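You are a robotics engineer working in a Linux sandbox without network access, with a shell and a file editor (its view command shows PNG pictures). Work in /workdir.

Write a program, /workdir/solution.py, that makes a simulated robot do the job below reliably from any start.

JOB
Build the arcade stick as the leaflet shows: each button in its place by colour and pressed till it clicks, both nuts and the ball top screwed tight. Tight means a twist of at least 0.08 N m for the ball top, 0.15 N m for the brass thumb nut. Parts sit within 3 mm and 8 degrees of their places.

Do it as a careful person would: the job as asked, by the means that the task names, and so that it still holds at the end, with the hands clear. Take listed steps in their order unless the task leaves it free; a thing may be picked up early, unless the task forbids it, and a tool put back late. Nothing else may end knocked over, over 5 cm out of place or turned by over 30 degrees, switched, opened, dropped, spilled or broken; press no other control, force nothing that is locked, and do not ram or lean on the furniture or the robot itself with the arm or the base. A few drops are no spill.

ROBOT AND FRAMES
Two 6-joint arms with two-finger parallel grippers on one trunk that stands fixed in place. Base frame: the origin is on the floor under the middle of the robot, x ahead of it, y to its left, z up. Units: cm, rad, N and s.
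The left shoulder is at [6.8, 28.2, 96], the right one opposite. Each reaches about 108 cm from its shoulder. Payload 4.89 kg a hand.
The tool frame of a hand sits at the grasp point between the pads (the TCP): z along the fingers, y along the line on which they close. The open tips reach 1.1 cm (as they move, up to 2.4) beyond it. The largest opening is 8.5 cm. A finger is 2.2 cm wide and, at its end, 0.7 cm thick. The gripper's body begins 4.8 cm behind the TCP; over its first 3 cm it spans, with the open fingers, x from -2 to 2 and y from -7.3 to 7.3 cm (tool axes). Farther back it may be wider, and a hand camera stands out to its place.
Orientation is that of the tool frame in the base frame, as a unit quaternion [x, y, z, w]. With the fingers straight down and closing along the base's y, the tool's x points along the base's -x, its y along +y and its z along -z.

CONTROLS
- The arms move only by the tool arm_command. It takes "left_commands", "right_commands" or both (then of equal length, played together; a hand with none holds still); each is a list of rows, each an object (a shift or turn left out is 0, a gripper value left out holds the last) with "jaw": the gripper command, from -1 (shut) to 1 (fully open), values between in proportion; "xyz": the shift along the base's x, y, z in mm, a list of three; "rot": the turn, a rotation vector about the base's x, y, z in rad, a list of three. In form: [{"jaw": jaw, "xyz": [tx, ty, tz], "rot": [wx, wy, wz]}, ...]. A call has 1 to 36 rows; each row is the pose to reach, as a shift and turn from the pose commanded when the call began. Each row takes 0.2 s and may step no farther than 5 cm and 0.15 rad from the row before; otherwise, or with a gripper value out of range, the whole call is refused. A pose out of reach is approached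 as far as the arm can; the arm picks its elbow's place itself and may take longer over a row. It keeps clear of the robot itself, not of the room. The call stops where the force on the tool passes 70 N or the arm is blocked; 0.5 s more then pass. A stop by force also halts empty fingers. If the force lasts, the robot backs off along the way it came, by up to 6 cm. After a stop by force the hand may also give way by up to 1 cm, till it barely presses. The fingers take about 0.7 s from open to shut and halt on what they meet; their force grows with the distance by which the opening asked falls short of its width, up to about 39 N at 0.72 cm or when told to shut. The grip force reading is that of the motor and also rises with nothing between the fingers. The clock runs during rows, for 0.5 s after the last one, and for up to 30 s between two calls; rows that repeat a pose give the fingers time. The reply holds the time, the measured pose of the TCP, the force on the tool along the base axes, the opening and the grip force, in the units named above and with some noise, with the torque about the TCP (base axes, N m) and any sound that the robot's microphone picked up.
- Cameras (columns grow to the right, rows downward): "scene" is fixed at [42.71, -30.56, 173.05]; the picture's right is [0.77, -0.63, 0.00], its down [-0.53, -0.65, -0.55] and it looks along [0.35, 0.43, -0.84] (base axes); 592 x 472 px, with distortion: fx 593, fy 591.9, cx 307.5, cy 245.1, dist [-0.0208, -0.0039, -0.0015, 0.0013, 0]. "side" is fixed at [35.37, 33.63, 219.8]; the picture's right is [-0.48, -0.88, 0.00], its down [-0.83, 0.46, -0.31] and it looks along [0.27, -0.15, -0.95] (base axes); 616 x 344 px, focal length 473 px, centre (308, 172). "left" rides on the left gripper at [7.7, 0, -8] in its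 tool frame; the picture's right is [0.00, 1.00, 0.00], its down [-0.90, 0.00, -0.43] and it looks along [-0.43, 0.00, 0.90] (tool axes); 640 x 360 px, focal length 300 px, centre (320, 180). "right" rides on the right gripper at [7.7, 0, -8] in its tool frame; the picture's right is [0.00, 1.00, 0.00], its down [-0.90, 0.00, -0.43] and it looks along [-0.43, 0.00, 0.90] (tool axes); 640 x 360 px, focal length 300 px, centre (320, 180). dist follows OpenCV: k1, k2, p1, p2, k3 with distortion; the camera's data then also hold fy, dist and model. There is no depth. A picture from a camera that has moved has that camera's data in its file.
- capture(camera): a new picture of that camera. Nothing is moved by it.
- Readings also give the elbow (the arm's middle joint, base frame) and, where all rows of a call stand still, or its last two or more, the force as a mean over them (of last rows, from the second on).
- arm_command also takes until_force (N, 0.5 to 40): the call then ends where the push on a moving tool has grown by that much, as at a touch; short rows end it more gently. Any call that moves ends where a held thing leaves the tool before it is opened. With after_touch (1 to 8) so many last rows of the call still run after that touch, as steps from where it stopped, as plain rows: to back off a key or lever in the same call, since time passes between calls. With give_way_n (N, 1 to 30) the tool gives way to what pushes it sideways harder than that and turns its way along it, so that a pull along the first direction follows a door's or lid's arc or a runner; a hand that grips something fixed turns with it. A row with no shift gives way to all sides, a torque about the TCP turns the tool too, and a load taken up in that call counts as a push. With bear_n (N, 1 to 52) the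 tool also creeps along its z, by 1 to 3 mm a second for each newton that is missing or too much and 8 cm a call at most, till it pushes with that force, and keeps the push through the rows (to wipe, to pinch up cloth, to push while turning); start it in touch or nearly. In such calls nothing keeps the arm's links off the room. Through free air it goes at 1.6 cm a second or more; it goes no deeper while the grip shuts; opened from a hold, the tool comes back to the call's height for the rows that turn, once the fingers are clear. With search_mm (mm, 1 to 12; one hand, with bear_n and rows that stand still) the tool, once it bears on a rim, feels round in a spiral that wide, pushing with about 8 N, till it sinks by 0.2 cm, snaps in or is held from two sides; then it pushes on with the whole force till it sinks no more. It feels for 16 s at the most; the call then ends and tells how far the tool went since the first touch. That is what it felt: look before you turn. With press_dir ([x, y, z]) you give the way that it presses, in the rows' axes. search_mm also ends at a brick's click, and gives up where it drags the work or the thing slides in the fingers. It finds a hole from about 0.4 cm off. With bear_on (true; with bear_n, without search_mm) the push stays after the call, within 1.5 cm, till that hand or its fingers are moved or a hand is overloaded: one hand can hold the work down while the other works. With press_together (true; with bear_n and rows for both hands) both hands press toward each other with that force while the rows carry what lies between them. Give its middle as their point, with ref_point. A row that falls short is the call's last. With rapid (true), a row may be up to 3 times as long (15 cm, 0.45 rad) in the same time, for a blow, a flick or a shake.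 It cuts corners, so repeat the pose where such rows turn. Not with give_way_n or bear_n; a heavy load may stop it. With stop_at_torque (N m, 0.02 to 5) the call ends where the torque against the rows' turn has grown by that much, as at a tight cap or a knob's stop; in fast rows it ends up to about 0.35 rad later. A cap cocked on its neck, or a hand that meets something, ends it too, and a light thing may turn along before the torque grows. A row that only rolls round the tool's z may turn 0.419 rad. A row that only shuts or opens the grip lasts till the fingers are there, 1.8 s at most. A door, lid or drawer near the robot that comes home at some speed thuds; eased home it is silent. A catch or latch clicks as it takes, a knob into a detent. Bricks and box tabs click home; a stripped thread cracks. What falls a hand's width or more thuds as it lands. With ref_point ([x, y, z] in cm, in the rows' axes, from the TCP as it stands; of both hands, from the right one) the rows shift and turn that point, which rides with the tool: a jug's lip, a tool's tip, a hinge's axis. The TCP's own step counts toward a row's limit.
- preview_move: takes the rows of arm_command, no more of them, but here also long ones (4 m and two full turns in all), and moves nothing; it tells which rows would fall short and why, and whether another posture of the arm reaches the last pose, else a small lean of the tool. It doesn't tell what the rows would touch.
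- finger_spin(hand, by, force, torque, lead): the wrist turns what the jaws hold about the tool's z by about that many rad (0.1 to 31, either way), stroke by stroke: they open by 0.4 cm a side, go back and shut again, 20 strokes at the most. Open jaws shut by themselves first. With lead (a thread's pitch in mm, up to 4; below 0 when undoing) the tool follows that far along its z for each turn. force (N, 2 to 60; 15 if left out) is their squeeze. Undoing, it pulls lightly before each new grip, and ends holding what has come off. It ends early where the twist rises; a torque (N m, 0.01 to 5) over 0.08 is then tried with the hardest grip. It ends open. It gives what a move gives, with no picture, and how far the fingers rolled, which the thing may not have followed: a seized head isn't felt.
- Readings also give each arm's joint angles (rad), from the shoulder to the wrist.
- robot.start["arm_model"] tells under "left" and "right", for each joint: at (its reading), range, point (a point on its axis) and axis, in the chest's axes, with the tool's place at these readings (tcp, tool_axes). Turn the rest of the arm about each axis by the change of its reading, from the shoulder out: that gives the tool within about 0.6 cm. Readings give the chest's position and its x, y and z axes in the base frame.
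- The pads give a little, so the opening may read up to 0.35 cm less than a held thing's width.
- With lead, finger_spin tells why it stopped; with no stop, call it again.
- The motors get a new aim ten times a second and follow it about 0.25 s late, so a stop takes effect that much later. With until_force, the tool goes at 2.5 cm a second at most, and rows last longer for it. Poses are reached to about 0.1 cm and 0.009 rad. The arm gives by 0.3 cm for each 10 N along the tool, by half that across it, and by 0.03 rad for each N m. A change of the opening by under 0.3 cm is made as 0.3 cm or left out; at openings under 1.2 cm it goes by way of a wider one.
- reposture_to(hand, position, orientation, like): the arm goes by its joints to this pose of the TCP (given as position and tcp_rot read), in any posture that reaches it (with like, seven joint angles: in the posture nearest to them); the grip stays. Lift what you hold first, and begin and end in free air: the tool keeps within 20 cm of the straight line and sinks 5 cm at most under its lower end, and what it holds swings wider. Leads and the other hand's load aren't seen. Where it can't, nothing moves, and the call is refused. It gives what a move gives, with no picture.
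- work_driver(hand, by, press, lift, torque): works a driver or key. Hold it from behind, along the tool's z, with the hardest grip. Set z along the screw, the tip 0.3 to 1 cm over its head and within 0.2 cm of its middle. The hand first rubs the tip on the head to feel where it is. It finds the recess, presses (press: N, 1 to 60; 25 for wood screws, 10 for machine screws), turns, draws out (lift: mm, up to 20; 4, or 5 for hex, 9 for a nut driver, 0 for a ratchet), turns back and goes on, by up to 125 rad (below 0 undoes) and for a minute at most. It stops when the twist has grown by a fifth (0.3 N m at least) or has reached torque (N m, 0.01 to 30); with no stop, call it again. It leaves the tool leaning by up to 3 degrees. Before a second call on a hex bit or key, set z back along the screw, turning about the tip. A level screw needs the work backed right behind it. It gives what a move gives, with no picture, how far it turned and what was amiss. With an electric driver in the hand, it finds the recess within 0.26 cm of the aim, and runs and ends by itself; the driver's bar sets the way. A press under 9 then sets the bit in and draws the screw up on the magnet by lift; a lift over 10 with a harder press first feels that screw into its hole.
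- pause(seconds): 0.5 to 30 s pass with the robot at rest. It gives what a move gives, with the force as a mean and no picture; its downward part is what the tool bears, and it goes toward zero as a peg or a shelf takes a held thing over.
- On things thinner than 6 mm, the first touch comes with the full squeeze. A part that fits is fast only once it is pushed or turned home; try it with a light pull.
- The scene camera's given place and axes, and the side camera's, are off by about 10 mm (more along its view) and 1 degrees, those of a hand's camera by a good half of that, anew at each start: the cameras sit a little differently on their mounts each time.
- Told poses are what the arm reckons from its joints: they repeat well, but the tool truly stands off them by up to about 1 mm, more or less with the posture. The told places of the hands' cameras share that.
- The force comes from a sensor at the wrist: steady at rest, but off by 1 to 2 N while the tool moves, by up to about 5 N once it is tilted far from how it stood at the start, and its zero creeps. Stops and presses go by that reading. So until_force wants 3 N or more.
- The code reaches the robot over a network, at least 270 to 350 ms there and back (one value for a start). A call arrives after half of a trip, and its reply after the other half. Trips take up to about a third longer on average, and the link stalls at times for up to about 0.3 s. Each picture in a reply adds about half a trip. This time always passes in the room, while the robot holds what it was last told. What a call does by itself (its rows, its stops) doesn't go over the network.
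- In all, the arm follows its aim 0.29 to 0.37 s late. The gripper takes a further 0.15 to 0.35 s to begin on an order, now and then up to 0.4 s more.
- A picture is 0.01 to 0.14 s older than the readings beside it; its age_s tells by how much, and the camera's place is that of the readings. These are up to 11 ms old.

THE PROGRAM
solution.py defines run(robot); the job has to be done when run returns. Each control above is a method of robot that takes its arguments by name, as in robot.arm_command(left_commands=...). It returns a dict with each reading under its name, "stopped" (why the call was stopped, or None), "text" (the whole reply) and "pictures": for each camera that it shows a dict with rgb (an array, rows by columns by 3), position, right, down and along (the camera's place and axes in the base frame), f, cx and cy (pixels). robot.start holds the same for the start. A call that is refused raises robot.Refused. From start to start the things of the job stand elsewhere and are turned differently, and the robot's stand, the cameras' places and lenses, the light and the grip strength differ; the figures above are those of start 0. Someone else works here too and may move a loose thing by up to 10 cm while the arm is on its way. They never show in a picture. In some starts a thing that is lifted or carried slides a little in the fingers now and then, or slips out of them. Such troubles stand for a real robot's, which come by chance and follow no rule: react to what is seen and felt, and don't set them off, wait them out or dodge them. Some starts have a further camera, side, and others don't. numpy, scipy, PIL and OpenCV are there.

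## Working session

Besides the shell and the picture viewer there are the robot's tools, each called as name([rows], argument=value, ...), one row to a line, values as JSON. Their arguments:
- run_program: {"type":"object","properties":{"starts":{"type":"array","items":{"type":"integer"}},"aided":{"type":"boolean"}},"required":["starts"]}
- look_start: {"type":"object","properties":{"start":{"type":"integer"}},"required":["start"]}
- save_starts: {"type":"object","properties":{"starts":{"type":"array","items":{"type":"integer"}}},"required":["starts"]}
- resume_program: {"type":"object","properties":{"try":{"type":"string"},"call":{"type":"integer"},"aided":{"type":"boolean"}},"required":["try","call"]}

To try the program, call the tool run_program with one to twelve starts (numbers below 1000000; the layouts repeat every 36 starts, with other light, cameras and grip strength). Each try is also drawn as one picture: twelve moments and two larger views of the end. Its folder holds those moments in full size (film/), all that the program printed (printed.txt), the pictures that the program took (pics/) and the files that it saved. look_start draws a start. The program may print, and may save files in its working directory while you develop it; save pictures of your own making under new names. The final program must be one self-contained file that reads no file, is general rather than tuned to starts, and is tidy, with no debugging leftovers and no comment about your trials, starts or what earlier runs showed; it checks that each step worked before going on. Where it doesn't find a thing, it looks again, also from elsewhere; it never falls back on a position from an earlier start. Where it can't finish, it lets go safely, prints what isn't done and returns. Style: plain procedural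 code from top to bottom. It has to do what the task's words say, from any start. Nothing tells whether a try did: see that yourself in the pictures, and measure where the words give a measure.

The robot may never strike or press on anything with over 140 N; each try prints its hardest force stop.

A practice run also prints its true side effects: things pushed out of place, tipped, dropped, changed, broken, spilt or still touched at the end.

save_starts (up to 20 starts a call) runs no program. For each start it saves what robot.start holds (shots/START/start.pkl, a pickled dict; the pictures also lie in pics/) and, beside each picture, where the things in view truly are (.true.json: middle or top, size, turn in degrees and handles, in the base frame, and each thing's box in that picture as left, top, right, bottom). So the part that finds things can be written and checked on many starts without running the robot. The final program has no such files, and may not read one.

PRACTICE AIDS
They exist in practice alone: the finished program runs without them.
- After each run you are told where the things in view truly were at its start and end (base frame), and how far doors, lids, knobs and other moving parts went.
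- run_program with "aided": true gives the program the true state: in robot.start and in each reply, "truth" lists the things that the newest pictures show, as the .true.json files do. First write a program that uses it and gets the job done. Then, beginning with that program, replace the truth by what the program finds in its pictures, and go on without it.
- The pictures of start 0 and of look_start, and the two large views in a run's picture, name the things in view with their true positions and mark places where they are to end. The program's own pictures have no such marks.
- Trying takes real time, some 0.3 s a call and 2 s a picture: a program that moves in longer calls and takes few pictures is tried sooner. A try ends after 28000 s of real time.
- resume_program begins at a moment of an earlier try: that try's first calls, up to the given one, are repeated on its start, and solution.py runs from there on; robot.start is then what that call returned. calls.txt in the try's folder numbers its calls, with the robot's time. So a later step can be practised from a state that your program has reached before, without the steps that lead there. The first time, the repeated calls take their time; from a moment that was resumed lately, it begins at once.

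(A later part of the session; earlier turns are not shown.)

```bash
cd /workdir && cat src/d_plan.py src/e_move.py
```

```text
# ---------------------------------------------------------------- what the arms reach, and what is in their way

SIDE = {'left': 1.0, 'right': -1.0}
DOWN = np.diag([-1.0, 1.0, -1.0])
CAMERA_AT, CAMERA_ALONG = np.array([7.7, 0.0, -8.0]), np.array([-0.432, 0.0, 0.902])
SPINS = np.arange(24) * np.pi / 12
NEVER = 1000.0                                           # the cost of a pose that can't be used
FULL_STRETCH = 79.8
MISSED = []                                              # tool poses at which a grip has failed

# Where each kind is held (in its own frame), its width there, and how far the finger tips reach past that point.
GRIPS = {'button': ([0, 0, 0.88], 3.3, 0.6), 'small button': ([0, 0, 0.88], 2.7, 0.6), 'nut': ([0, 0, 0.55], 2.36, 0.7),
         'sleeve': ([0, 0, 1.4], 1.2, 0.7), 'washer': ([0, 0, 0], 3.8, 0.35), 'ball': ([0, 0, 0], 3.5, 0.9),
         'lever': ([0, 0, -0.6], 5.0, 0.6), 'panel': ([-1.1, -2.2, -0.2], 1.0, 2.0)}


def arm_base(hand):
    return np.array([6.0, 42.0 * SIDE[hand], 96.0])


def distance_out(hand, points):
    return np.linalg.norm((points - arm_base(hand))[..., :2], axis=-1)


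def nearer_hand(point):
    """The left hand does most of the work; the right one serves what lies too far from it."""
    return 'left' if distance_out('left', point) < max(94, distance_out('right', point)) else 'right'


def wrist(hand, p, z):
    """For a tool at p that points along z: the centres of the wrist's joints, and the direction of zero roll."""
    last = p - 24.2 * z
    way = last - arm_base(hand)
    azimuth = np.arctan2(way[..., 1], way[..., 0]) + SIDE[hand] * np.arcsin(13.4 / np.maximum(distance_out(hand, last), 14))
    across = np.stack([-np.sin(azimuth), np.cos(azimuth), 0 * azimuth], axis=-1)
    outward = unit(np.cross(z, across))
    middle = last - 10 * outward
    return np.stack([middle + SIDE[hand] * 13.4 * across, middle, last], axis=-2), outward


def stretch(hand, p, z):
    return np.linalg.norm(wrist(hand, p, z)[0][..., 0, :] - arm_base(hand), axis=-1)


def roll_of(hand, p, R):
    outward = wrist(hand, p, R[..., 2])[1]
    return np.arctan2(-(R[..., 0] * np.cross(outward, R[..., 2])).sum(-1), -(R[..., 0] * outward).sum(-1))


def rolled(hand, p, z, roll):
    outward = wrist(hand, p, z)[1]
    x = -outward * np.cos(roll)[..., None] - np.cross(outward, z) * np.sin(roll)[..., None]
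    return np.stack([x, np.cross(z, x), z], axis=-1)


def strain(hand, p, R):
    """The cost of each tool pose for the arm's joints."""
    joints = wrist(hand, p, R[..., 2])[0]
    sideways = np.abs((unit(joints[..., 0, :] - joints[..., 1, :]) * R[..., 2]).sum(-1))
    length, roll = stretch(hand, p, R[..., 2]), np.abs(roll_of(hand, p, R))
    beyond = (length > FULL_STRETCH) | (length < 25) | (roll > 2.85) | (sideways > 0.87)
    return ramp(length, FULL_STRETCH - 2.5, FULL_STRETCH) + 0.1 * roll + NEVER * beyond


def obstacles():
    pegs = [make('peg', to_world(WORLD['strip'], [along, 0, height]))
            for along, height in ((-11, 2.0), (-5.5, 1.5), (0, 0.7), (5.5, 0.7), (11, 0.7)) if 'strip' in WORLD]
    return large_things() + pegs + mounted_parts() + [spot for spot in SPOTS if spot['kind'] != 'spot' or spot['score'] > 0.3]


def probes(opening):
    """Points all over the hand, in the tool frame, each with the room that it needs."""
    rows = [[0, 0, z, 5.0] for z in (-13, -16, -20)]
    for kind, centre, half in hand_solid(opening):
        if kind == BOX:
            step = 1.15 if centre[2] > -2 else 1.9
            axes = [np.linspace(-h, h, int(np.ceil(2 * h / step)) + 1) for h in half]
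            points = centre + np.stack(np.meshgrid(*axes), axis=-1).reshape(-1, 3)
            rows += list(np.c_[points, np.minimum(0.08 + 0.13 * (tip_reach(opening) - points[:, 2]), 1.2)])
    return np.array(rows)


def clearances(hand, p, R, probed, things):
    """For each tool pose, the room to spare from the bench and from each thing."""
    points = np.concatenate([p[:, None] + probed[:, :3] @ R.transpose(0, 2, 1), wrist(hand, p, R[..., 2])[0]], axis=1)
    room = np.broadcast_to(np.r_[probed[:, 3], 7.5, 7.5, 7.5], points.shape[:2])
    floor = np.where(on_mat(points, -0.3), MAT, TABLE) if 'mat' in WORLD else MAT
    spare = [(points[..., 2] - floor - room).min(1)]
    for thing in things:
        near = np.linalg.norm(points - thing['p'], axis=2) < thing['shape']['size'] + room + 2
        if near.any():
            free = np.full(near.shape, 9.0)
            free[near] = gap(thing, points[near]) - room[near]
            spare.append(free.min(1))
    return np.array(spare)


def pose_cost(hand, p, R, opening, things, lift=4.0):
    """The cost of working at each tool pose, coming from straight above."""
    cost = np.maximum(strain(hand, p, R), strain(hand, p + lift * UP, R))
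    usable = cost < NEVER
    if usable.any():
        spare = clearances(hand, p[usable], R[usable], probes(opening), things)
        cost[usable] += (4 * ramp(spare[1:], 0.9, -0.3) ** 3).sum(0) + NEVER * (spare.min(0) < -0.3)
    return cost


def leaning(spins, lean):
    """Tool orientations that close level, turned by each of the spins and leaning about the closing line."""
    return Rotation.from_rotvec(np.outer(spins, UP)).as_matrix() @ turn([0, lean, 0]) @ DOWN


def pad_corners(p, R, opening):
    corners = np.array([[x, y * (opening / 2 + 0.7), tip_reach(opening)] for x in (-1.1, 1.1) for y in (-1, 1)])
    return p[..., None, :] + corners @ np.swapaxes(R, -1, -2)


def usual_grip(part):
    """Across the part's axis: the frame in which the jaws close level, their spins in it, and the hold's measures."""
    point, width, depth = GRIPS[part['kind']]
    slope = tilt(part)
    hold = dict(point=to_world(part, point), width=width, depth=0.4 if part['kind'] == 'ball' and slope > 7 else depth)
    if part['kind'] not in ROUND:
        return dict(hold, frame=part['R'], spins=SPINS[::6])
    return dict(hold, frame=spin(bearing(part['R'][:, 2])) @ turn([0, np.radians(slope), 0]),
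                spins=SPINS[::12] if 40 < slope < 172 else SPINS)


def level_grips(part):
    """Grips that take a part just as it lies: across it, and from end to end."""
    downhill = bearing(part['R'][:, 2])
    across = dict(usual_grip(part), frame=spin(downhill))
    if part['kind'] == 'ball' or not 40 < tilt(part) < 140:
        return [dict(across, spins=SPINS)]
    ahead, behind = (reach_along(part, way * heading(downhill)) for way in (1, -1))
    return [across, dict(across, spins=SPINS[6::12], width=ahead + behind, point=part['p'] + heading(downhill) * (ahead - behind) / 2)]


def rough_grips(part):
    """Grips from any side, also off the middle, for a part that lies too close to something for a proper one."""
    holds = []
    for yaw in SPINS[:12]:
        closing = heading(yaw + np.pi / 2)
        ahead, behind = reach_along(part, closing), reach_along(part, -closing)
        holds += [dict(point=part['p'] + closing * (ahead - behind) / 2 + off * heading(yaw), width=ahead + behind, depth=0.6,
                       frame=spin(yaw), spins=SPINS[::12], rough=1.0 + abs(off)) for off in (0.0, -0.8, 0.8)]
    return holds


def plan_move(hand, part, hold, goal, goal_tilt=0.0, place_spins=SPINS, sweep=0, past=()):
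    """The cheapest way to take the part by the hold, and to set it at the goal with the hold's frame at that tilt.

    With sweep, the hand needs room to turn by that many spins either way at the goal.
    """
    kind, point, width = part['kind'], hold['point'], hold['width']
    opening = width + (1.9 if kind == 'panel' else 0.9)
    things = [thing for thing in obstacles() if thing is not part]
    at_goal = [thing for thing in things if thing['kind'] not in past]
    options = []
    for lean in np.radians([0] if kind == 'panel' else np.arange(-180, 180, 6)):
        R = hold['frame'] @ leaning(hold['spins'], lean)
        set_lean = min(wrap(lean + goal_tilt), wrap(lean - goal_tilt), key=abs)
        slant = np.arccos(np.clip(-R[:, 2, 2], -1, 1))
        cost = 2.5 * slant ** 2 + 0.6 * slant + 3 * np.abs(R[:, 2, 1]) + 2.5 * set_lean ** 2 + 0.6 * abs(set_lean)
        left_tilted = np.arccos(np.clip(part['R'][:, 2] @ R @ leaning([0], set_lean)[0, 2], -1, 1))
        cost += 5 * left_tilted + NEVER * (np.maximum(slant, abs(set_lean)) > 1.06)
        options.append((cost.min(), set_lean, R, cost, left_tilted))
    best = dict(cost=NEVER)
    for least, set_lean, R, cost, left_tilted in sorted(options, key=lambda option: option[0]):
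        if least >= best['cost']:
            break
        p = point - R[:, :, 2] * (tip_reach(width) - hold['depth'])
        corners = pad_corners(p, R, width)
        floor = np.maximum(ground(corners), ground(point)) if kind in ROUND else MAT
        room = max(point[2] - (ground(point) if kind in ROUND else MAT), 0.1)
        raised = np.maximum(floor + min(0.15, 0.3 * room) - corners[..., 2], 0).max(1)
        lowest = corners[..., 2].mean(1) if kind == 'washer' else corners[..., 2].min(1)
        too_high = lowest + raised > point[2] - min(0.25, 0.4 * room)
        p = p + np.outer(raised, UP)
        cost = cost + raised + NEVER * too_high + pose_cost(hand, p, R, opening, things)
        cost += sum(4 * (np.linalg.norm(p - p0, axis=1) < 1.5) * ((R * R0).sum((1, 2)) > 2.85) for p0, R0 in MISSED)
        i = cost.argmin()
        if cost[i] >= best['cost']:
            continue
        set_R = leaning(place_spins, set_lean)
        set_p = goal - set_R @ ((part['p'] - p[i]) @ R[i])
        set_costs = pose_cost(hand, set_p, set_R, opening, at_goal)
        swept = np.max([np.roll(set_costs, k) for k in range(-sweep, sweep + 1)], axis=0)
        if left_tilted[i] > 0.7:
            swept += righting_cost(goal, set_R @ R[i].T @ part['R'][:, 2], opening, things)
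        j = swept.argmin()
        if cost[i] + swept[j] < best['cost']:
            best = dict(hold, cost=cost[i] + swept[j], hand=hand, part=part, opening=opening, goal=goal,
                        pick_p=p[i], pick_R=R[i], set_p=set_p[j], set_R=set_R[j], spin_costs=np.roll(set_costs, -j))
            best['lean'] = np.degrees([np.arccos(np.clip(-R[i, 2, 2], -1, 1)), set_lean, left_tilted[i]])  #D
    return best


def righting_cost(point, axes, opening, things):
    """For a part left lying at the point along each of the axes, the cost of taking it from its top's side."""
    azimuths = np.arctan2(axes[:, 1], axes[:, 0])
    R = np.vstack([leaning(azimuths, 0.75), leaning(azimuths + np.pi, -0.75)])
    costs = pose_cost(nearer_hand(point), point + 0.4 * UP - 1.7 * R[:, :, 2], R, opening, things)
    return np.minimum(costs.reshape(2, -1).min(0), 6)


def cheapest(plans):
    return min(plans, key=lambda plan: plan['cost'])


def viewpoints(hand, point, distance, slant):
    """Tool poses whose camera looks at the point, with the direction to that camera and a cost for each."""
    R = np.vstack([leaning(SPINS, lean) for lean in np.radians([-30, -15, 0, 12, 25])] * 3)
    further = np.repeat([0.0, 7.0, 15.0], len(R) // 3)
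    to_eye = -R @ CAMERA_ALONG
    eyes = point + to_eye * (distance + further)[:, None]
    p = eyes - R @ CAMERA_AT
    things = obstacles()
    cost = strain(hand, p, R) + 0.12 * further + (3.0 if slant else 0.8) * (np.arccos(np.clip(to_eye[:, 2], -1, 1)) - slant) ** 2
    usable = cost < NEVER
    cost[usable] += NEVER * (clearances(hand, p[usable], R[usable], probes(8.5), things).min(0) < 1.5)
    for thing in large_things():
        if gap(thing, point) > 0.1:
            cost += 4 * hides(thing, np.tile(point, (len(p), 1)), eyes)
    return p, R, to_eye, cost


# ---------------------------------------------------------------- moving the hands

STATE = {}                  # the robot, its last reply, and the hand that is at work
AIM = {}                    # the pose that each hand was last told
HELD = {}                   # what each hand holds, in its tool frame
PARKING = {'left': np.array([46.0, 54.0, 110.0]), 'right': np.array([44.0, -50.0, 110.0])}


class Setback(Exception):
    """Something didn't go as expected, so the step has to be begun again."""


def pose(hand):
    reply = STATE['reply']
    return np.array(reply[hand + '_position'], float), Rotation.from_quat(reply[hand + '_tcp_rot']).as_matrix()


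def opening_of(hand):
    return STATE['reply'][hand + '_gripper_width']


def angle_between(R0, R1):
    return Rotation.from_matrix(R1 @ R0.T).magnitude()


def command(hand, poses, openings=(), **options):
    """Sends the hand through the poses, with openings by row number; tells whether it got there without a stop."""
    for first in range(0, len(poses), 24):
        p0, R0 = AIM[hand]
        some = poses[first:first + 24]
        rows = [{'xyz': (10 * (p - p0)).tolist(), 'rot': Rotation.from_matrix(R @ R0.T).as_rotvec().tolist()} for p, R in some]
        for i, row in enumerate(rows, first):
            if i in openings:
                row['jaw'] = float(np.clip(openings[i] / 4.25 - 1, -1, 1))
        reply = STATE['reply'] = STATE['robot'].arm_command(**{hand + '_commands': rows}, **options)
        logcall(hand, some, openings, options)  #D
        p, R = pose(hand)
        fell_short = np.linalg.norm(p - some[-1][0]) > 1.0 or angle_between(R, some[-1][1]) > 0.08
        AIM[hand] = (p, R) if reply['stopped'] or fell_short or 'bear_n' in options else some[-1]
        if reply['stopped'] or fell_short:
            return False
    return True


def line(start, end, step):
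    (p0, R0), (p1, R1) = start, end
    twist = Rotation.from_matrix(R1 @ R0.T).as_rotvec()
    n = int(max(np.linalg.norm(p1 - p0) / step, np.linalg.norm(twist) / 0.13)) + 1
    return [(p0 + t * (p1 - p0), turn(t * twist) @ R0) for t in np.arange(1, n + 1) / n]


def move(hand, p, R=None, step=1.5, **options):
    return command(hand, line(AIM[hand], (p, AIM[hand][1] if R is None else R), step), **options)


def set_jaw(hand, opening):
    command(hand, [AIM[hand]], {0: opening})


def check_hold(hand):
    if hand in HELD and opening_of(hand) < 0.45 * HELD[hand]['width']:
        raise Setback(f"the {HELD[hand]['kind']} has left the hand")


def rise(hand, height):
    """Lifts the hand straight up, drawing it in where the arm is too short for that."""
    p, R = AIM[hand]
    move(hand, drawn_in(hand, p + height * UP, R[:, 2]))
    check_hold(hand)


def drawn_in(hand, p, z):
    for _ in range(4):
        too_far = np.maximum(stretch(hand, p, z) - FULL_STRETCH, 0)
        p = p - too_far[..., None] * unit((p - arm_base(hand)) * [1, 1, 0])
    return p


def route(hand, end, opening):
    """Poses from where the hand is to the end: up, across as low as is safe, and down."""
    start = AIM[hand]
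    rolls = roll_of(hand, *start), roll_of(hand, *end)
    n = int(max(np.linalg.norm(end[0] - start[0]) / 2.0, abs(rolls[1] - rolls[0]) / 0.1, angle_between(start[1], end[1]) / 0.1))
    t = np.linspace(0, 1, n + 2)
    z = unit(start[1][:, 2] + np.outer(t, end[1][:, 2] - start[1][:, 2]))
    probed = np.vstack([probes(opening), probes(opening_of(hand))])
    if hand in HELD:
        points = to_world(HELD[hand], HELD[hand]['shape']['edges'][::2, :3])
        probed = np.vstack([probed, np.c_[points, np.full(len(points), 0.1)]])
    things = obstacles()
    for height in min(start[0][2], end[0][2]) + np.arange(0, 24, 1.0):
        p = start[0] + np.outer(t, end[0] - start[0])
        p[:, 2] = np.maximum(p[:, 2], height)
        p = drawn_in(hand, p, z)
        R = rolled(hand, p, z, rolls[0] + t * (rolls[1] - rolls[0]))
        if clearances(hand, p, R, probed, things).min() > 1.0:
            break
    poses = []
    if np.linalg.norm(p[0] - start[0]) > 0.2:
        poses = line(start, (p[0], R[0]), 1.5) + [(p[0], R[0])]
    turning = np.linalg.norm(p[1] - p[0]) > 1.2 and angle_between(R[0], R[1]) < 0.06
    for i in list(range(2, len(p) - 1, 2) if turning else range(1, len(p) - 1)) + [len(p) - 1]:
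        poses += line(poses[-1] if poses else start, (p[i], R[i]), 4.5)
    if np.linalg.norm(p[-1] - end[0]) > 0.2:
        poses += [poses[-1]] + line(poses[-1], end, 1.5)
    return poses + [end]


def travel(hand, p, R, opening=None):
    """Takes the hand through free air to the pose, after the other hand has made way."""
    if STATE['working'] not in (hand, None):
        park(STATE['working'])
    STATE['working'] = hand
    end = drawn_in(hand, p, R[:, 2]), R
    if opening is None:
        arrived = command(hand, route(hand, end, opening_of(hand)))
    else:
        arrived = command(hand, route(hand, end, opening), {0: opening})
    check_hold(hand)
    if not arrived:
        raise Setback('the hand was stopped on its way')
    p, R = pose(hand)
    if np.linalg.norm(p - end[0]) > 0.12 or angle_between(R, end[1]) > 0.012:
        AIM[hand] = p, R


def park(hand):
    STATE['working'] = None
    travel(hand, PARKING[hand], DOWN)
    STATE['working'] = None


def look(hand):
    picture = STATE['robot'].capture(camera=hand)['pictures'][hand]
    logpic(hand, picture)  #D
    return develop(picture, hand, *pose(hand), opening_of(hand))


def views_of(hand, point, count=2, distance=21.0, slant=0.0):
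    """Pictures of the point from well-spread directions, by preference at that slant from the vertical."""
    p, R, to_eye, cost = viewpoints(hand, point, distance, slant)
    views = []
    for _ in range(count):
        i = (cost + 0.15 * np.abs(roll_of(hand, p, R) - roll_of(hand, *AIM[hand]))).argmin()
        if cost[i] >= NEVER:
            raise Setback('there is no good place to look from')
        travel(hand, p[i], R[i], 8.5)
        views.append(look(hand))
        cost = cost + 4 * ramp(np.degrees(np.arccos(np.clip(to_eye @ to_eye[i], -1, 1))), 42, 10)
    return views
```

```bash
cd /workdir && cat src/f_find.py
```

```text
# ---------------------------------------------------------------- looking over the bench

LEVEL = [1.0, 1.0, 0.001, 1e-4, 1e-4, 0.1]               # the freedom of a thing that stands level at a known height
YAW_RANGE = {'panel': 360, 'case': 180, 'strip': 180, 'lever': 90}       # degrees till an outline looks the same again
PLAIN = ('white', 'black', 'grey')                       # colours that shadows and print have too


def overview(shift):
    """Pictures of the whole bench, from well above it."""
    views = []
    for hand, x, y, quarters in (('right', 77, -14, -1), ('right', 58, -22, 0), ('right', 77, -36, 1), ('left', 56, 12, 0),
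                                 ('left', 76, 8, -1), ('left', 78, 32, -1), ('left', 72, 58, -1), ('left', 56, 42, 0)):
        travel(hand, np.array([x, y, 108.0]) + shift, spin(quarters * np.pi / 2) @ DOWN, 0.0)
        views.append(look(hand))
    return views


def largest_patch(mask, gaps):
    mask = cv2.morphologyEx(mask.astype(np.uint8), cv2.MORPH_OPEN, np.ones((3, 3)))
    count, labels = cv2.connectedComponents(cv2.dilate(mask, np.ones((gaps, gaps))))
    sizes = np.bincount(labels[mask > 0], minlength=count)
    return (labels == sizes.argmax()) & (mask > 0)


def find_mat(views):
    grid = level_grid(np.array([78, 12, MAT]), 40, 70, 0.4)
    points = grid[largest_patch(mosaic(views, 'mat', grid)[0] > 0.5, 5)]
    if len(points) < 3000:
        raise Setback('the mat was not seen')
    middle, size, angle = cv2.minAreaRect(points[:, :2].astype(np.float32))
    WORLD['mat'] = dict(p=np.r_[middle, MAT], R=spin(np.radians(angle)), half=np.array(size) / 2 + 0.2)
    log('mat', middle, size, angle)  #D


def find_leaflet(views):
    """The leaflet leans back from the near edge of the wide white patch behind the work."""
    WORLD.pop('leaflet', None)
    grid = level_grid(np.array([WORLD['panel']['p'][0] + 24, 12, TABLE + 0.5]), 12, 60, 0.5)
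    white = largest_patch(mosaic(views, 'white', grid)[0] > 0.4, 7)
    wide = np.flatnonzero(white.sum(1) > 40)
    if len(wide) > 4:
        points = grid[wide[0]:][:7][white[wide[0]:][:7]]
        low, high = points.min(0), points.max(0)
        board = dict(solid=[box(0, 6, -1, high[1] - low[1] + 1, -2, 32)], size=60.0)
        WORLD['leaflet'] = dict(kind='leaflet', shape=board, p=low - 0.5, R=turn([0, 0.42, 0]))
        log('leaflet', low, high)  #D


def find_large(kind, views, centre, half_x, half_y, yaws=None, allowed=None):
    """The best supported of the likely places for a large thing that stands level at the centre's height."""
    if yaws is None:
        yaws = np.radians(np.arange(0, YAW_RANGE[kind], 3))
    guesses = scan(kind, views, centre, half_x, half_y, yaws, 0.35, 8 if kind == 'strip' else 4, allowed)
    if kind == 'case' and np.ptp(yaws) > 2:
        guesses += [dict(guess, R=guess['R'] @ spin(np.pi)) for guess in guesses]
    others = [thing for thing in large_things() if thing['kind'] in ('case', 'panel') and thing['kind'] != kind]
    best = best_fit(guesses, views, LEVEL, others=others + mounted_parts())
    log('large', kind, (best['p'], yaw_of(best)), best['support'])  #D
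    return best


def unrest(thing, others):
    """How far a large thing floats over, or cuts into, the bench and the other things."""
    points = to_world(thing, thing['shape']['edges'][:, :3])
    gaps = [points[:, 2].min() - np.where(on_mat(thing['p']), MAT, TABLE)] + [gap(other, points).min() for other in others]
    gaps += [gap(thing, to_world(other, other['shape']['edges'][:, :3])).min() for other in others if 'edges' in other['shape']]
    return max(-min(gaps) - 0.3, 0.25 * (min(gaps) - (0.3 if thing['kind'] == 'lever' else 2.5)), 0)


def newly_covered():
    """Takes the first pictures of the bench again; gives the place where something has appeared since."""
    grid = level_grid(WORLD['mat']['p'] + 3.5 * UP, 26, 54, 0.4)
    total, cover = np.zeros(grid.shape[:2]), np.full(grid.shape[:2], 0.5)
    for old in STATE['first views']:
        travel('left', old['tool_p'], old['tool_R'], 0.0)
        new = look('left')
        before, after = (tone(sample(cv2.blur(view['light'], (5, 5)), project(view, grid))) for view in (old, new))
        pixels = project(new, grid)
        seen = sample(unblocked(new), pixels) > 0.99
        change = np.linalg.norm(after - before - np.median((after - before)[seen], axis=0), axis=2)
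        total += seen * ramp(change, 0.08, 0.25) * (1 - sample(tints(new)['mat'], pixels))
        cover += seen
    score = cv2.GaussianBlur(total / cover * on_mat(grid, -6), (0, 0), 4)
    log('newly covered', grid[np.unravel_index(score.argmax(), score.shape)], score.max())  #D
    return grid[np.unravel_index(score.argmax(), score.shape)]


def find_tumbled(kind, views, centre, attitudes, others):
    """The large thing within a few centimetres of the centre, lying about as one of the attitudes has it."""
    fits = []
    for _ in range(2):
        places = np.vstack([level_grid(centre + height * UP, 3.5, 3.5, 0.25).reshape(-1, 3) for height in np.arange(-4.8, 4.9, 0.3)])
        guesses = [make(kind, centre, R) for R in attitudes]
        for guess in guesses:
            guess['p'], guess['merit'] = best_place(guess, views, places)
        for guess in sorted(guesses, key=lambda guess: 0.1 * unrest(guess, others) - guess['merit'])[:12]:
            found = fit(guess, views, [1, 1, 1, 0.2, 0.2, 0.2], (9, 6, 4, 4, 3, 3, 2, 2, 2), others)
            fits.append(dict(found, support=found['support'] - unrest(found, others)))
        best = max(fits, key=lambda found: found['support'])
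        log('tumbled', kind, best['p'], tilt(best), best['support'], unrest(best, others))  #D
        if best['support'] > 0.6:
            break
        centre = best['p']
    return best


def find_fallen(kind, centre, others):
    """The lever unit or the panel, at whatever height and slope it has come to rest."""
    if kind == 'lever':
        centre = newly_covered()
        centre[2] = ground(centre + level_grid(0 * UP, 1.5, 1.5, 1.5)).mean() + 3.0
        views = views_of('left', centre, 3, 24.0, 0.4)
        attitudes = [swing(UP, axis) @ spin(yaw) for axis in cones([(0, 1), (20, 6), (40, 10), (60, 12)]) for yaw in SPINS[:6]]
        attitudes += [spin(yaw) @ turn([0, slope, 0]) for yaw in SPINS for slope in np.radians([75, 90, 105])]
        return find_tumbled(kind, views, centre, attitudes, others)
    views = views_of('left', centre, 3, 30.0)
    level = max((scan(kind, views, np.r_[centre[:2], height], 20, 20, np.radians(np.arange(0, 360, 5)), 0.4)[0]
                 for height in MAT + np.arange(0.5, 11, 1.2)), key=lambda guess: guess['score'])
    attitudes = [swing(UP, axis) @ level['R'] for axis in cones([(0, 1), (7, 6), (14, 10), (21, 12)])]
    return find_tumbled(kind, views, level['p'], attitudes, others)


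def calibrate(hand):
    """Finds how the hand's camera sits on its mount, with the panel's outline and holes as the target."""
    panel = WORLD['panel']
    mounted = any(thing is panel for thing in ASSEMBLY)
    views = views_of(hand, panel['p'], 3, 23.0)
    for end in (-7.0, 7.0):
        views += views_of(hand, to_world(panel, [end, 0, 0]), 1, 19.0)
    MOUNT[hand][:] = 0
    others = [WORLD['lever']] if mounted else []
    matches = []
    yaws = bearing(panel['R'][:, 0]) + np.radians(np.arange(-6, 7, 1.5))
    for view in views:
        guesses = [scan('panel', [view], panel['p'] + height * UP, 4.5, 4.5, yaws)[0] for height in np.arange(-2.1, 2.2, 0.7)]
        seen = best_fit(guesses, [view], [1, 1, 1, 0.03, 0.03, 0.05], others=others)
        if seen['support'] > 0.5:
            matches.append(find_edges(seen, view, 2, others))
    if len(matches) < 3:
        raise Setback('the panel was not seen from close by')
    spread = [0.03, 0.03, 0.02, 1e-4, 1e-4, 0.005] if mounted else [3, 3, 1, 1e-4, 1e-4, 0.1]
    found = dict(panel)
    for tolerance in (30, 8, 2):
        solve(found, panel, matches, spread, tolerance, 3, True)
    found = fit(found, views, spread, (3, 2, 1.5), others, True)
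    log('mount', hand, MOUNT[hand] * [1, 1, 1, 57.3, 57.3, 57.3], found['p'], yaw_of(found), found['support'], len(matches))  #D
    if found['support'] < 0.7:
        MOUNT[hand][:] = 0
        raise Setback('the pictures of the panel did not agree')
    if not mounted:
        WORLD['panel'] = found


def map_bench(attempt):
    """Finds the large things and calibrates the left camera."""
    WORLD.clear()
    views = overview(np.array([3.0, -4.0, 0.0]) * (attempt % 3))
    left = STATE['first views'] = [view for view in views if view['hand'] == 'left']
    middle = np.array([76.0, 20.0, MAT])
    WORLD['panel'] = scan('panel', left, middle + 2.6 * UP, 28, 50, np.radians(np.arange(0, 360, 4)), 0.4)[0]
    find_leaflet(left)
    calibrate('left')
    find_leaflet(left)
    find_mat(views)
    WORLD['stand'] = make('stand', WORLD['panel']['p'], WORLD['panel']['R'])
    WORLD['case'] = find_large('case', left, middle + 5.2 * UP, 28, 50)

    def apart(grid):
        taken = within(WORLD['case'], grid, 15.5, 10.5) | within(WORLD['panel'], grid, 15.5, 10.5)
        return on_mat(grid, -3) & ~taken & (mosaic(left, 'mat', grid)[0] < 0.4)

    WORLD['lever'] = find_large('lever', left, middle + 3.2 * UP, 34, 56, allowed=apart)
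    strip = WORLD['strip'] = find_large('strip', left, middle + UP, 34, 50, allowed=lambda grid: apart(grid) & on_mat(grid, 1))
    for kind in ('case', 'lever', 'strip'):
        if WORLD[kind]['support'] < 0.4:
            raise Setback(f'the {kind} was not seen')
    if strip['R'][1, 0] > 0:
        strip['R'] = strip['R'] @ spin(np.pi)
    ASSEMBLY[:] = [WORLD['case']]
    list_spots(views)


def at_open_hole(point):
    holes = (to_world(WORLD['panel'], [*hole, 0]) for hole, _ in HOLES)
    return any(level_distance(point, hole) < 2.7 and all(level_distance(hole, part['p']) > 1 for part in mounted_parts())
               for hole in holes)


def loose_spots(views, colour, centre, half_x, half_y):
    """The coloured patches that aren't part of a large or mounted thing, the likeliest first."""
    spots = []
    for spot in blobs(views, colour, centre, half_x, half_y):
        p, dark = spot['p'], colour in ('black', 'grey')
        beside = [part for part in mounted_parts() if level_distance(p, part['p']) < 2.0]
        if any(not dark or spot['score'] < 0.35 or 'button' not in part['kind'] for part in beside):
            continue
        if 'leaflet' in WORLD and gap(WORLD['leaflet'], p) < 1.0:
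            continue
        at_lever = 'lever' in WORLD and within(WORLD['lever'], p, 4, 4) and not mounted_parts()
        if at_lever or within(WORLD['panel'], p, 14, 9):
            spot['score'] *= 0.6
        if colour in PLAIN and (at_lever or not on_mat(p, -2) or dark and at_open_hole(p)):
            spot['score'] *= 0.35
        if spot['score'] > (0.12 if colour in PLAIN else 0.2):
            spots.append(spot)
    return sorted(spots, key=lambda spot: -spot['score'])


def list_spots(views):
    SPOTS[:] = [spot for colour in KINDS for spot in loose_spots(views, colour, WORLD['mat']['p'], 30, 56)[:8]]
    for colour in KINDS:  #D
        log('spots', colour, [(*s['p'][:2].round(1), round(float(s['score']), 2)) for s in SPOTS if s['colour'] == colour])  #D


def search_bench():
    """Looks the bench over anew; after the first time also behind the case and from other directions."""
    attempt = STATE['searches'] = STATE.get('searches', -1) + 1
    views = overview(np.array([3.0, -4.0, 0.0]) * (attempt % 3))
    find_mat(views)
    if attempt:
        for offset in ((12, 30), (12, 8), (12, -8), (-12, 0), (12, -30)):
            point = (WORLD['case']['p'] + [*offset, 0]) * [1, 1, 0] + (MAT + 1) * UP
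            views += views_of(nearer_hand(point), point, 1 + (attempt > 2), 27.0)
    list_spots(views)


def drop_spots(unwanted):
    SPOTS[:] = [spot for spot in SPOTS if not unwanted(spot)]


def suspect(colour, point):
    """Notes that a part has come to lie about there, and that it is to be looked for before any other of its colour."""
    for spot in SPOTS:
        if spot['colour'] == colour:
            spot['rank'] = -2
    SPOTS.append(make('spot', np.r_[point[:2], ground(point) + 1.5], colour=colour, score=1.0, rank=2))


def inspect(spot, rejected):
    """Looks at the spot from close by and renews what is known around it; gives the part that is there, or None."""
    views = views_of(nearer_hand(spot['p']), spot['p'], 3 if spot['colour'] == 'red' or spot.get('rank') == 2 else 2)
    drop_spots(lambda old: level_distance(old['p'], spot['p']) < 6)
    here = []
    for colour in KINDS:
        for new in loose_spots(views, colour, spot['p'], 13, 13)[:5]:
            if any(level_distance(old['p'], new['p']) < (2.3 if old['colour'] == colour else 1.5 * (old['kind'] != 'spot'))
                   for old in SPOTS + rejected):
                continue
            if level_distance(new['p'], spot['p']) < 6:
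                here.append(dict(identify(new, views, colour == spot['colour']), score=new['score']))
            elif new['score'] > (0.15 if colour == spot['colour'] else 0.25):
                SPOTS.append(new)
    same = []
    for part in sorted((part for part in here if part['merit'] > 0.65), key=lambda part: -part['merit']):
        if part['kind'] == 'ball' and tilt(part) < 1 and within(WORLD['panel'], part['p'], 14, 9):
            # On the mat a ball top whose hole doesn't show stands on its collar; among the buttons it may lean.
            part['R'] = spot['R'] if spot['kind'] == 'ball' else turn([0, 0.2, 0])
        drop_spots(lambda old: old['kind'] == 'spot' and level_distance(old['p'], part['p']) < 1.5)
        if all(level_distance(part['p'], other['p']) > 1.3 for other in SPOTS):
            SPOTS.append(part)
            same += [part] * (part['colour'] == spot['colour'])
    return min(same, key=lambda part: level_distance(part['p'], spot['p']) + 10 * (part['merit'] < 0.85), default=None)


def locate(colour):
    """A loose part of that colour, freshly measured."""
    for demand in (0.85, 0.65):
        rejected = []
        while len(rejected) < 8:
            spots = [spot for spot in SPOTS if spot['colour'] == colour]
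            if not spots:
                break
            spot = max(spots, key=lambda spot: spot['score'] + (spot['kind'] != 'spot') + spot.get('rank', 0))
            part = inspect(spot, rejected)
            log('inspected', colour, spot['p'], part and (part['kind'], part['p'], round(tilt(part)), part['merit'], hover(part)))  #D
            if part and part['merit'] > demand:
                return part
            if part:
                drop_spots(lambda old: old is part)
                SPOTS.append(make('spot', part['p'], colour=None, score=part['score']))
            if spot.get('rank') != 2:
                rejected.append(dict(spot, kind='spot'))
        if demand > 0.65:
            search_bench()
    raise Setback(f'no loose {colour} {KINDS[colour]} was found')


def follow(old, new):
    """Moves the whole assembly as one of its pieces is seen to have moved."""
    R, origin = new['R'] @ old['R'].T, old['p']
    for thing in ASSEMBLY:
        thing['p'], thing['R'] = new['p'] + R @ (thing['p'] - origin), R @ thing['R']


def examine(kind):
    """Measures a large thing from close by; looks around for it, also from farther off, if it isn't where it was."""
    thing = WORLD[kind]
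    mounted = any(piece is thing for piece in ASSEMBLY)
    others = [other for other in large_things() + mounted_parts() if other is not thing and other['kind'] != 'stand']
    further = 0.0
    for _ in range(4):
        views = views_of('left', thing['p'], 2 + (further > 0), (19.0 if kind == 'lever' else 25.0) + further)
        guesses = [thing] + [dict(thing, R=thing['R'] @ spin(np.pi))] * (kind == 'case' and len(ASSEMBLY) == 1)
        found = best_fit(guesses, views, [0.4, 0.4, 0.05, 1e-4, 1e-4, 0.03], spans=(7, 5, 4, 3, 2, 2), others=others)
        if found['support'] < 0.68:
            yaws = bearing(thing['R'][:, 0]) + np.radians(np.arange(-45, 46, 3))
            moved = find_large(kind, views, thing['p'], 13 + further, 13 + further, yaws if mounted else None)
            moved = fit(moved, views, [0.5, 0.5, 0.05, 1e-4, 1e-4, 0.05], (4, 3, 2, 2), others)
            found = moved if moved['support'] > found['support'] + 0.1 else found
        rough = further > 0 or level_distance(found['p'], thing['p']) > 4
        if found['support'] < 0.68 and not mounted:
            fallen = find_fallen(kind, thing['p'], others)
            if fallen['support'] > found['support'] - unrest(found, others) - 0.05:
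                found, rough = fallen, False
        log('examined', kind, found['p'], yaw_of(found), found['support'])  #D
        further += 8.0
        if found['support'] > 0.4:
            if mounted:
                follow(thing, found)
            thing.update(found)
            if not rough:
                return thing
            further = 0.0
    raise Setback(f'the {kind} was not seen')
```

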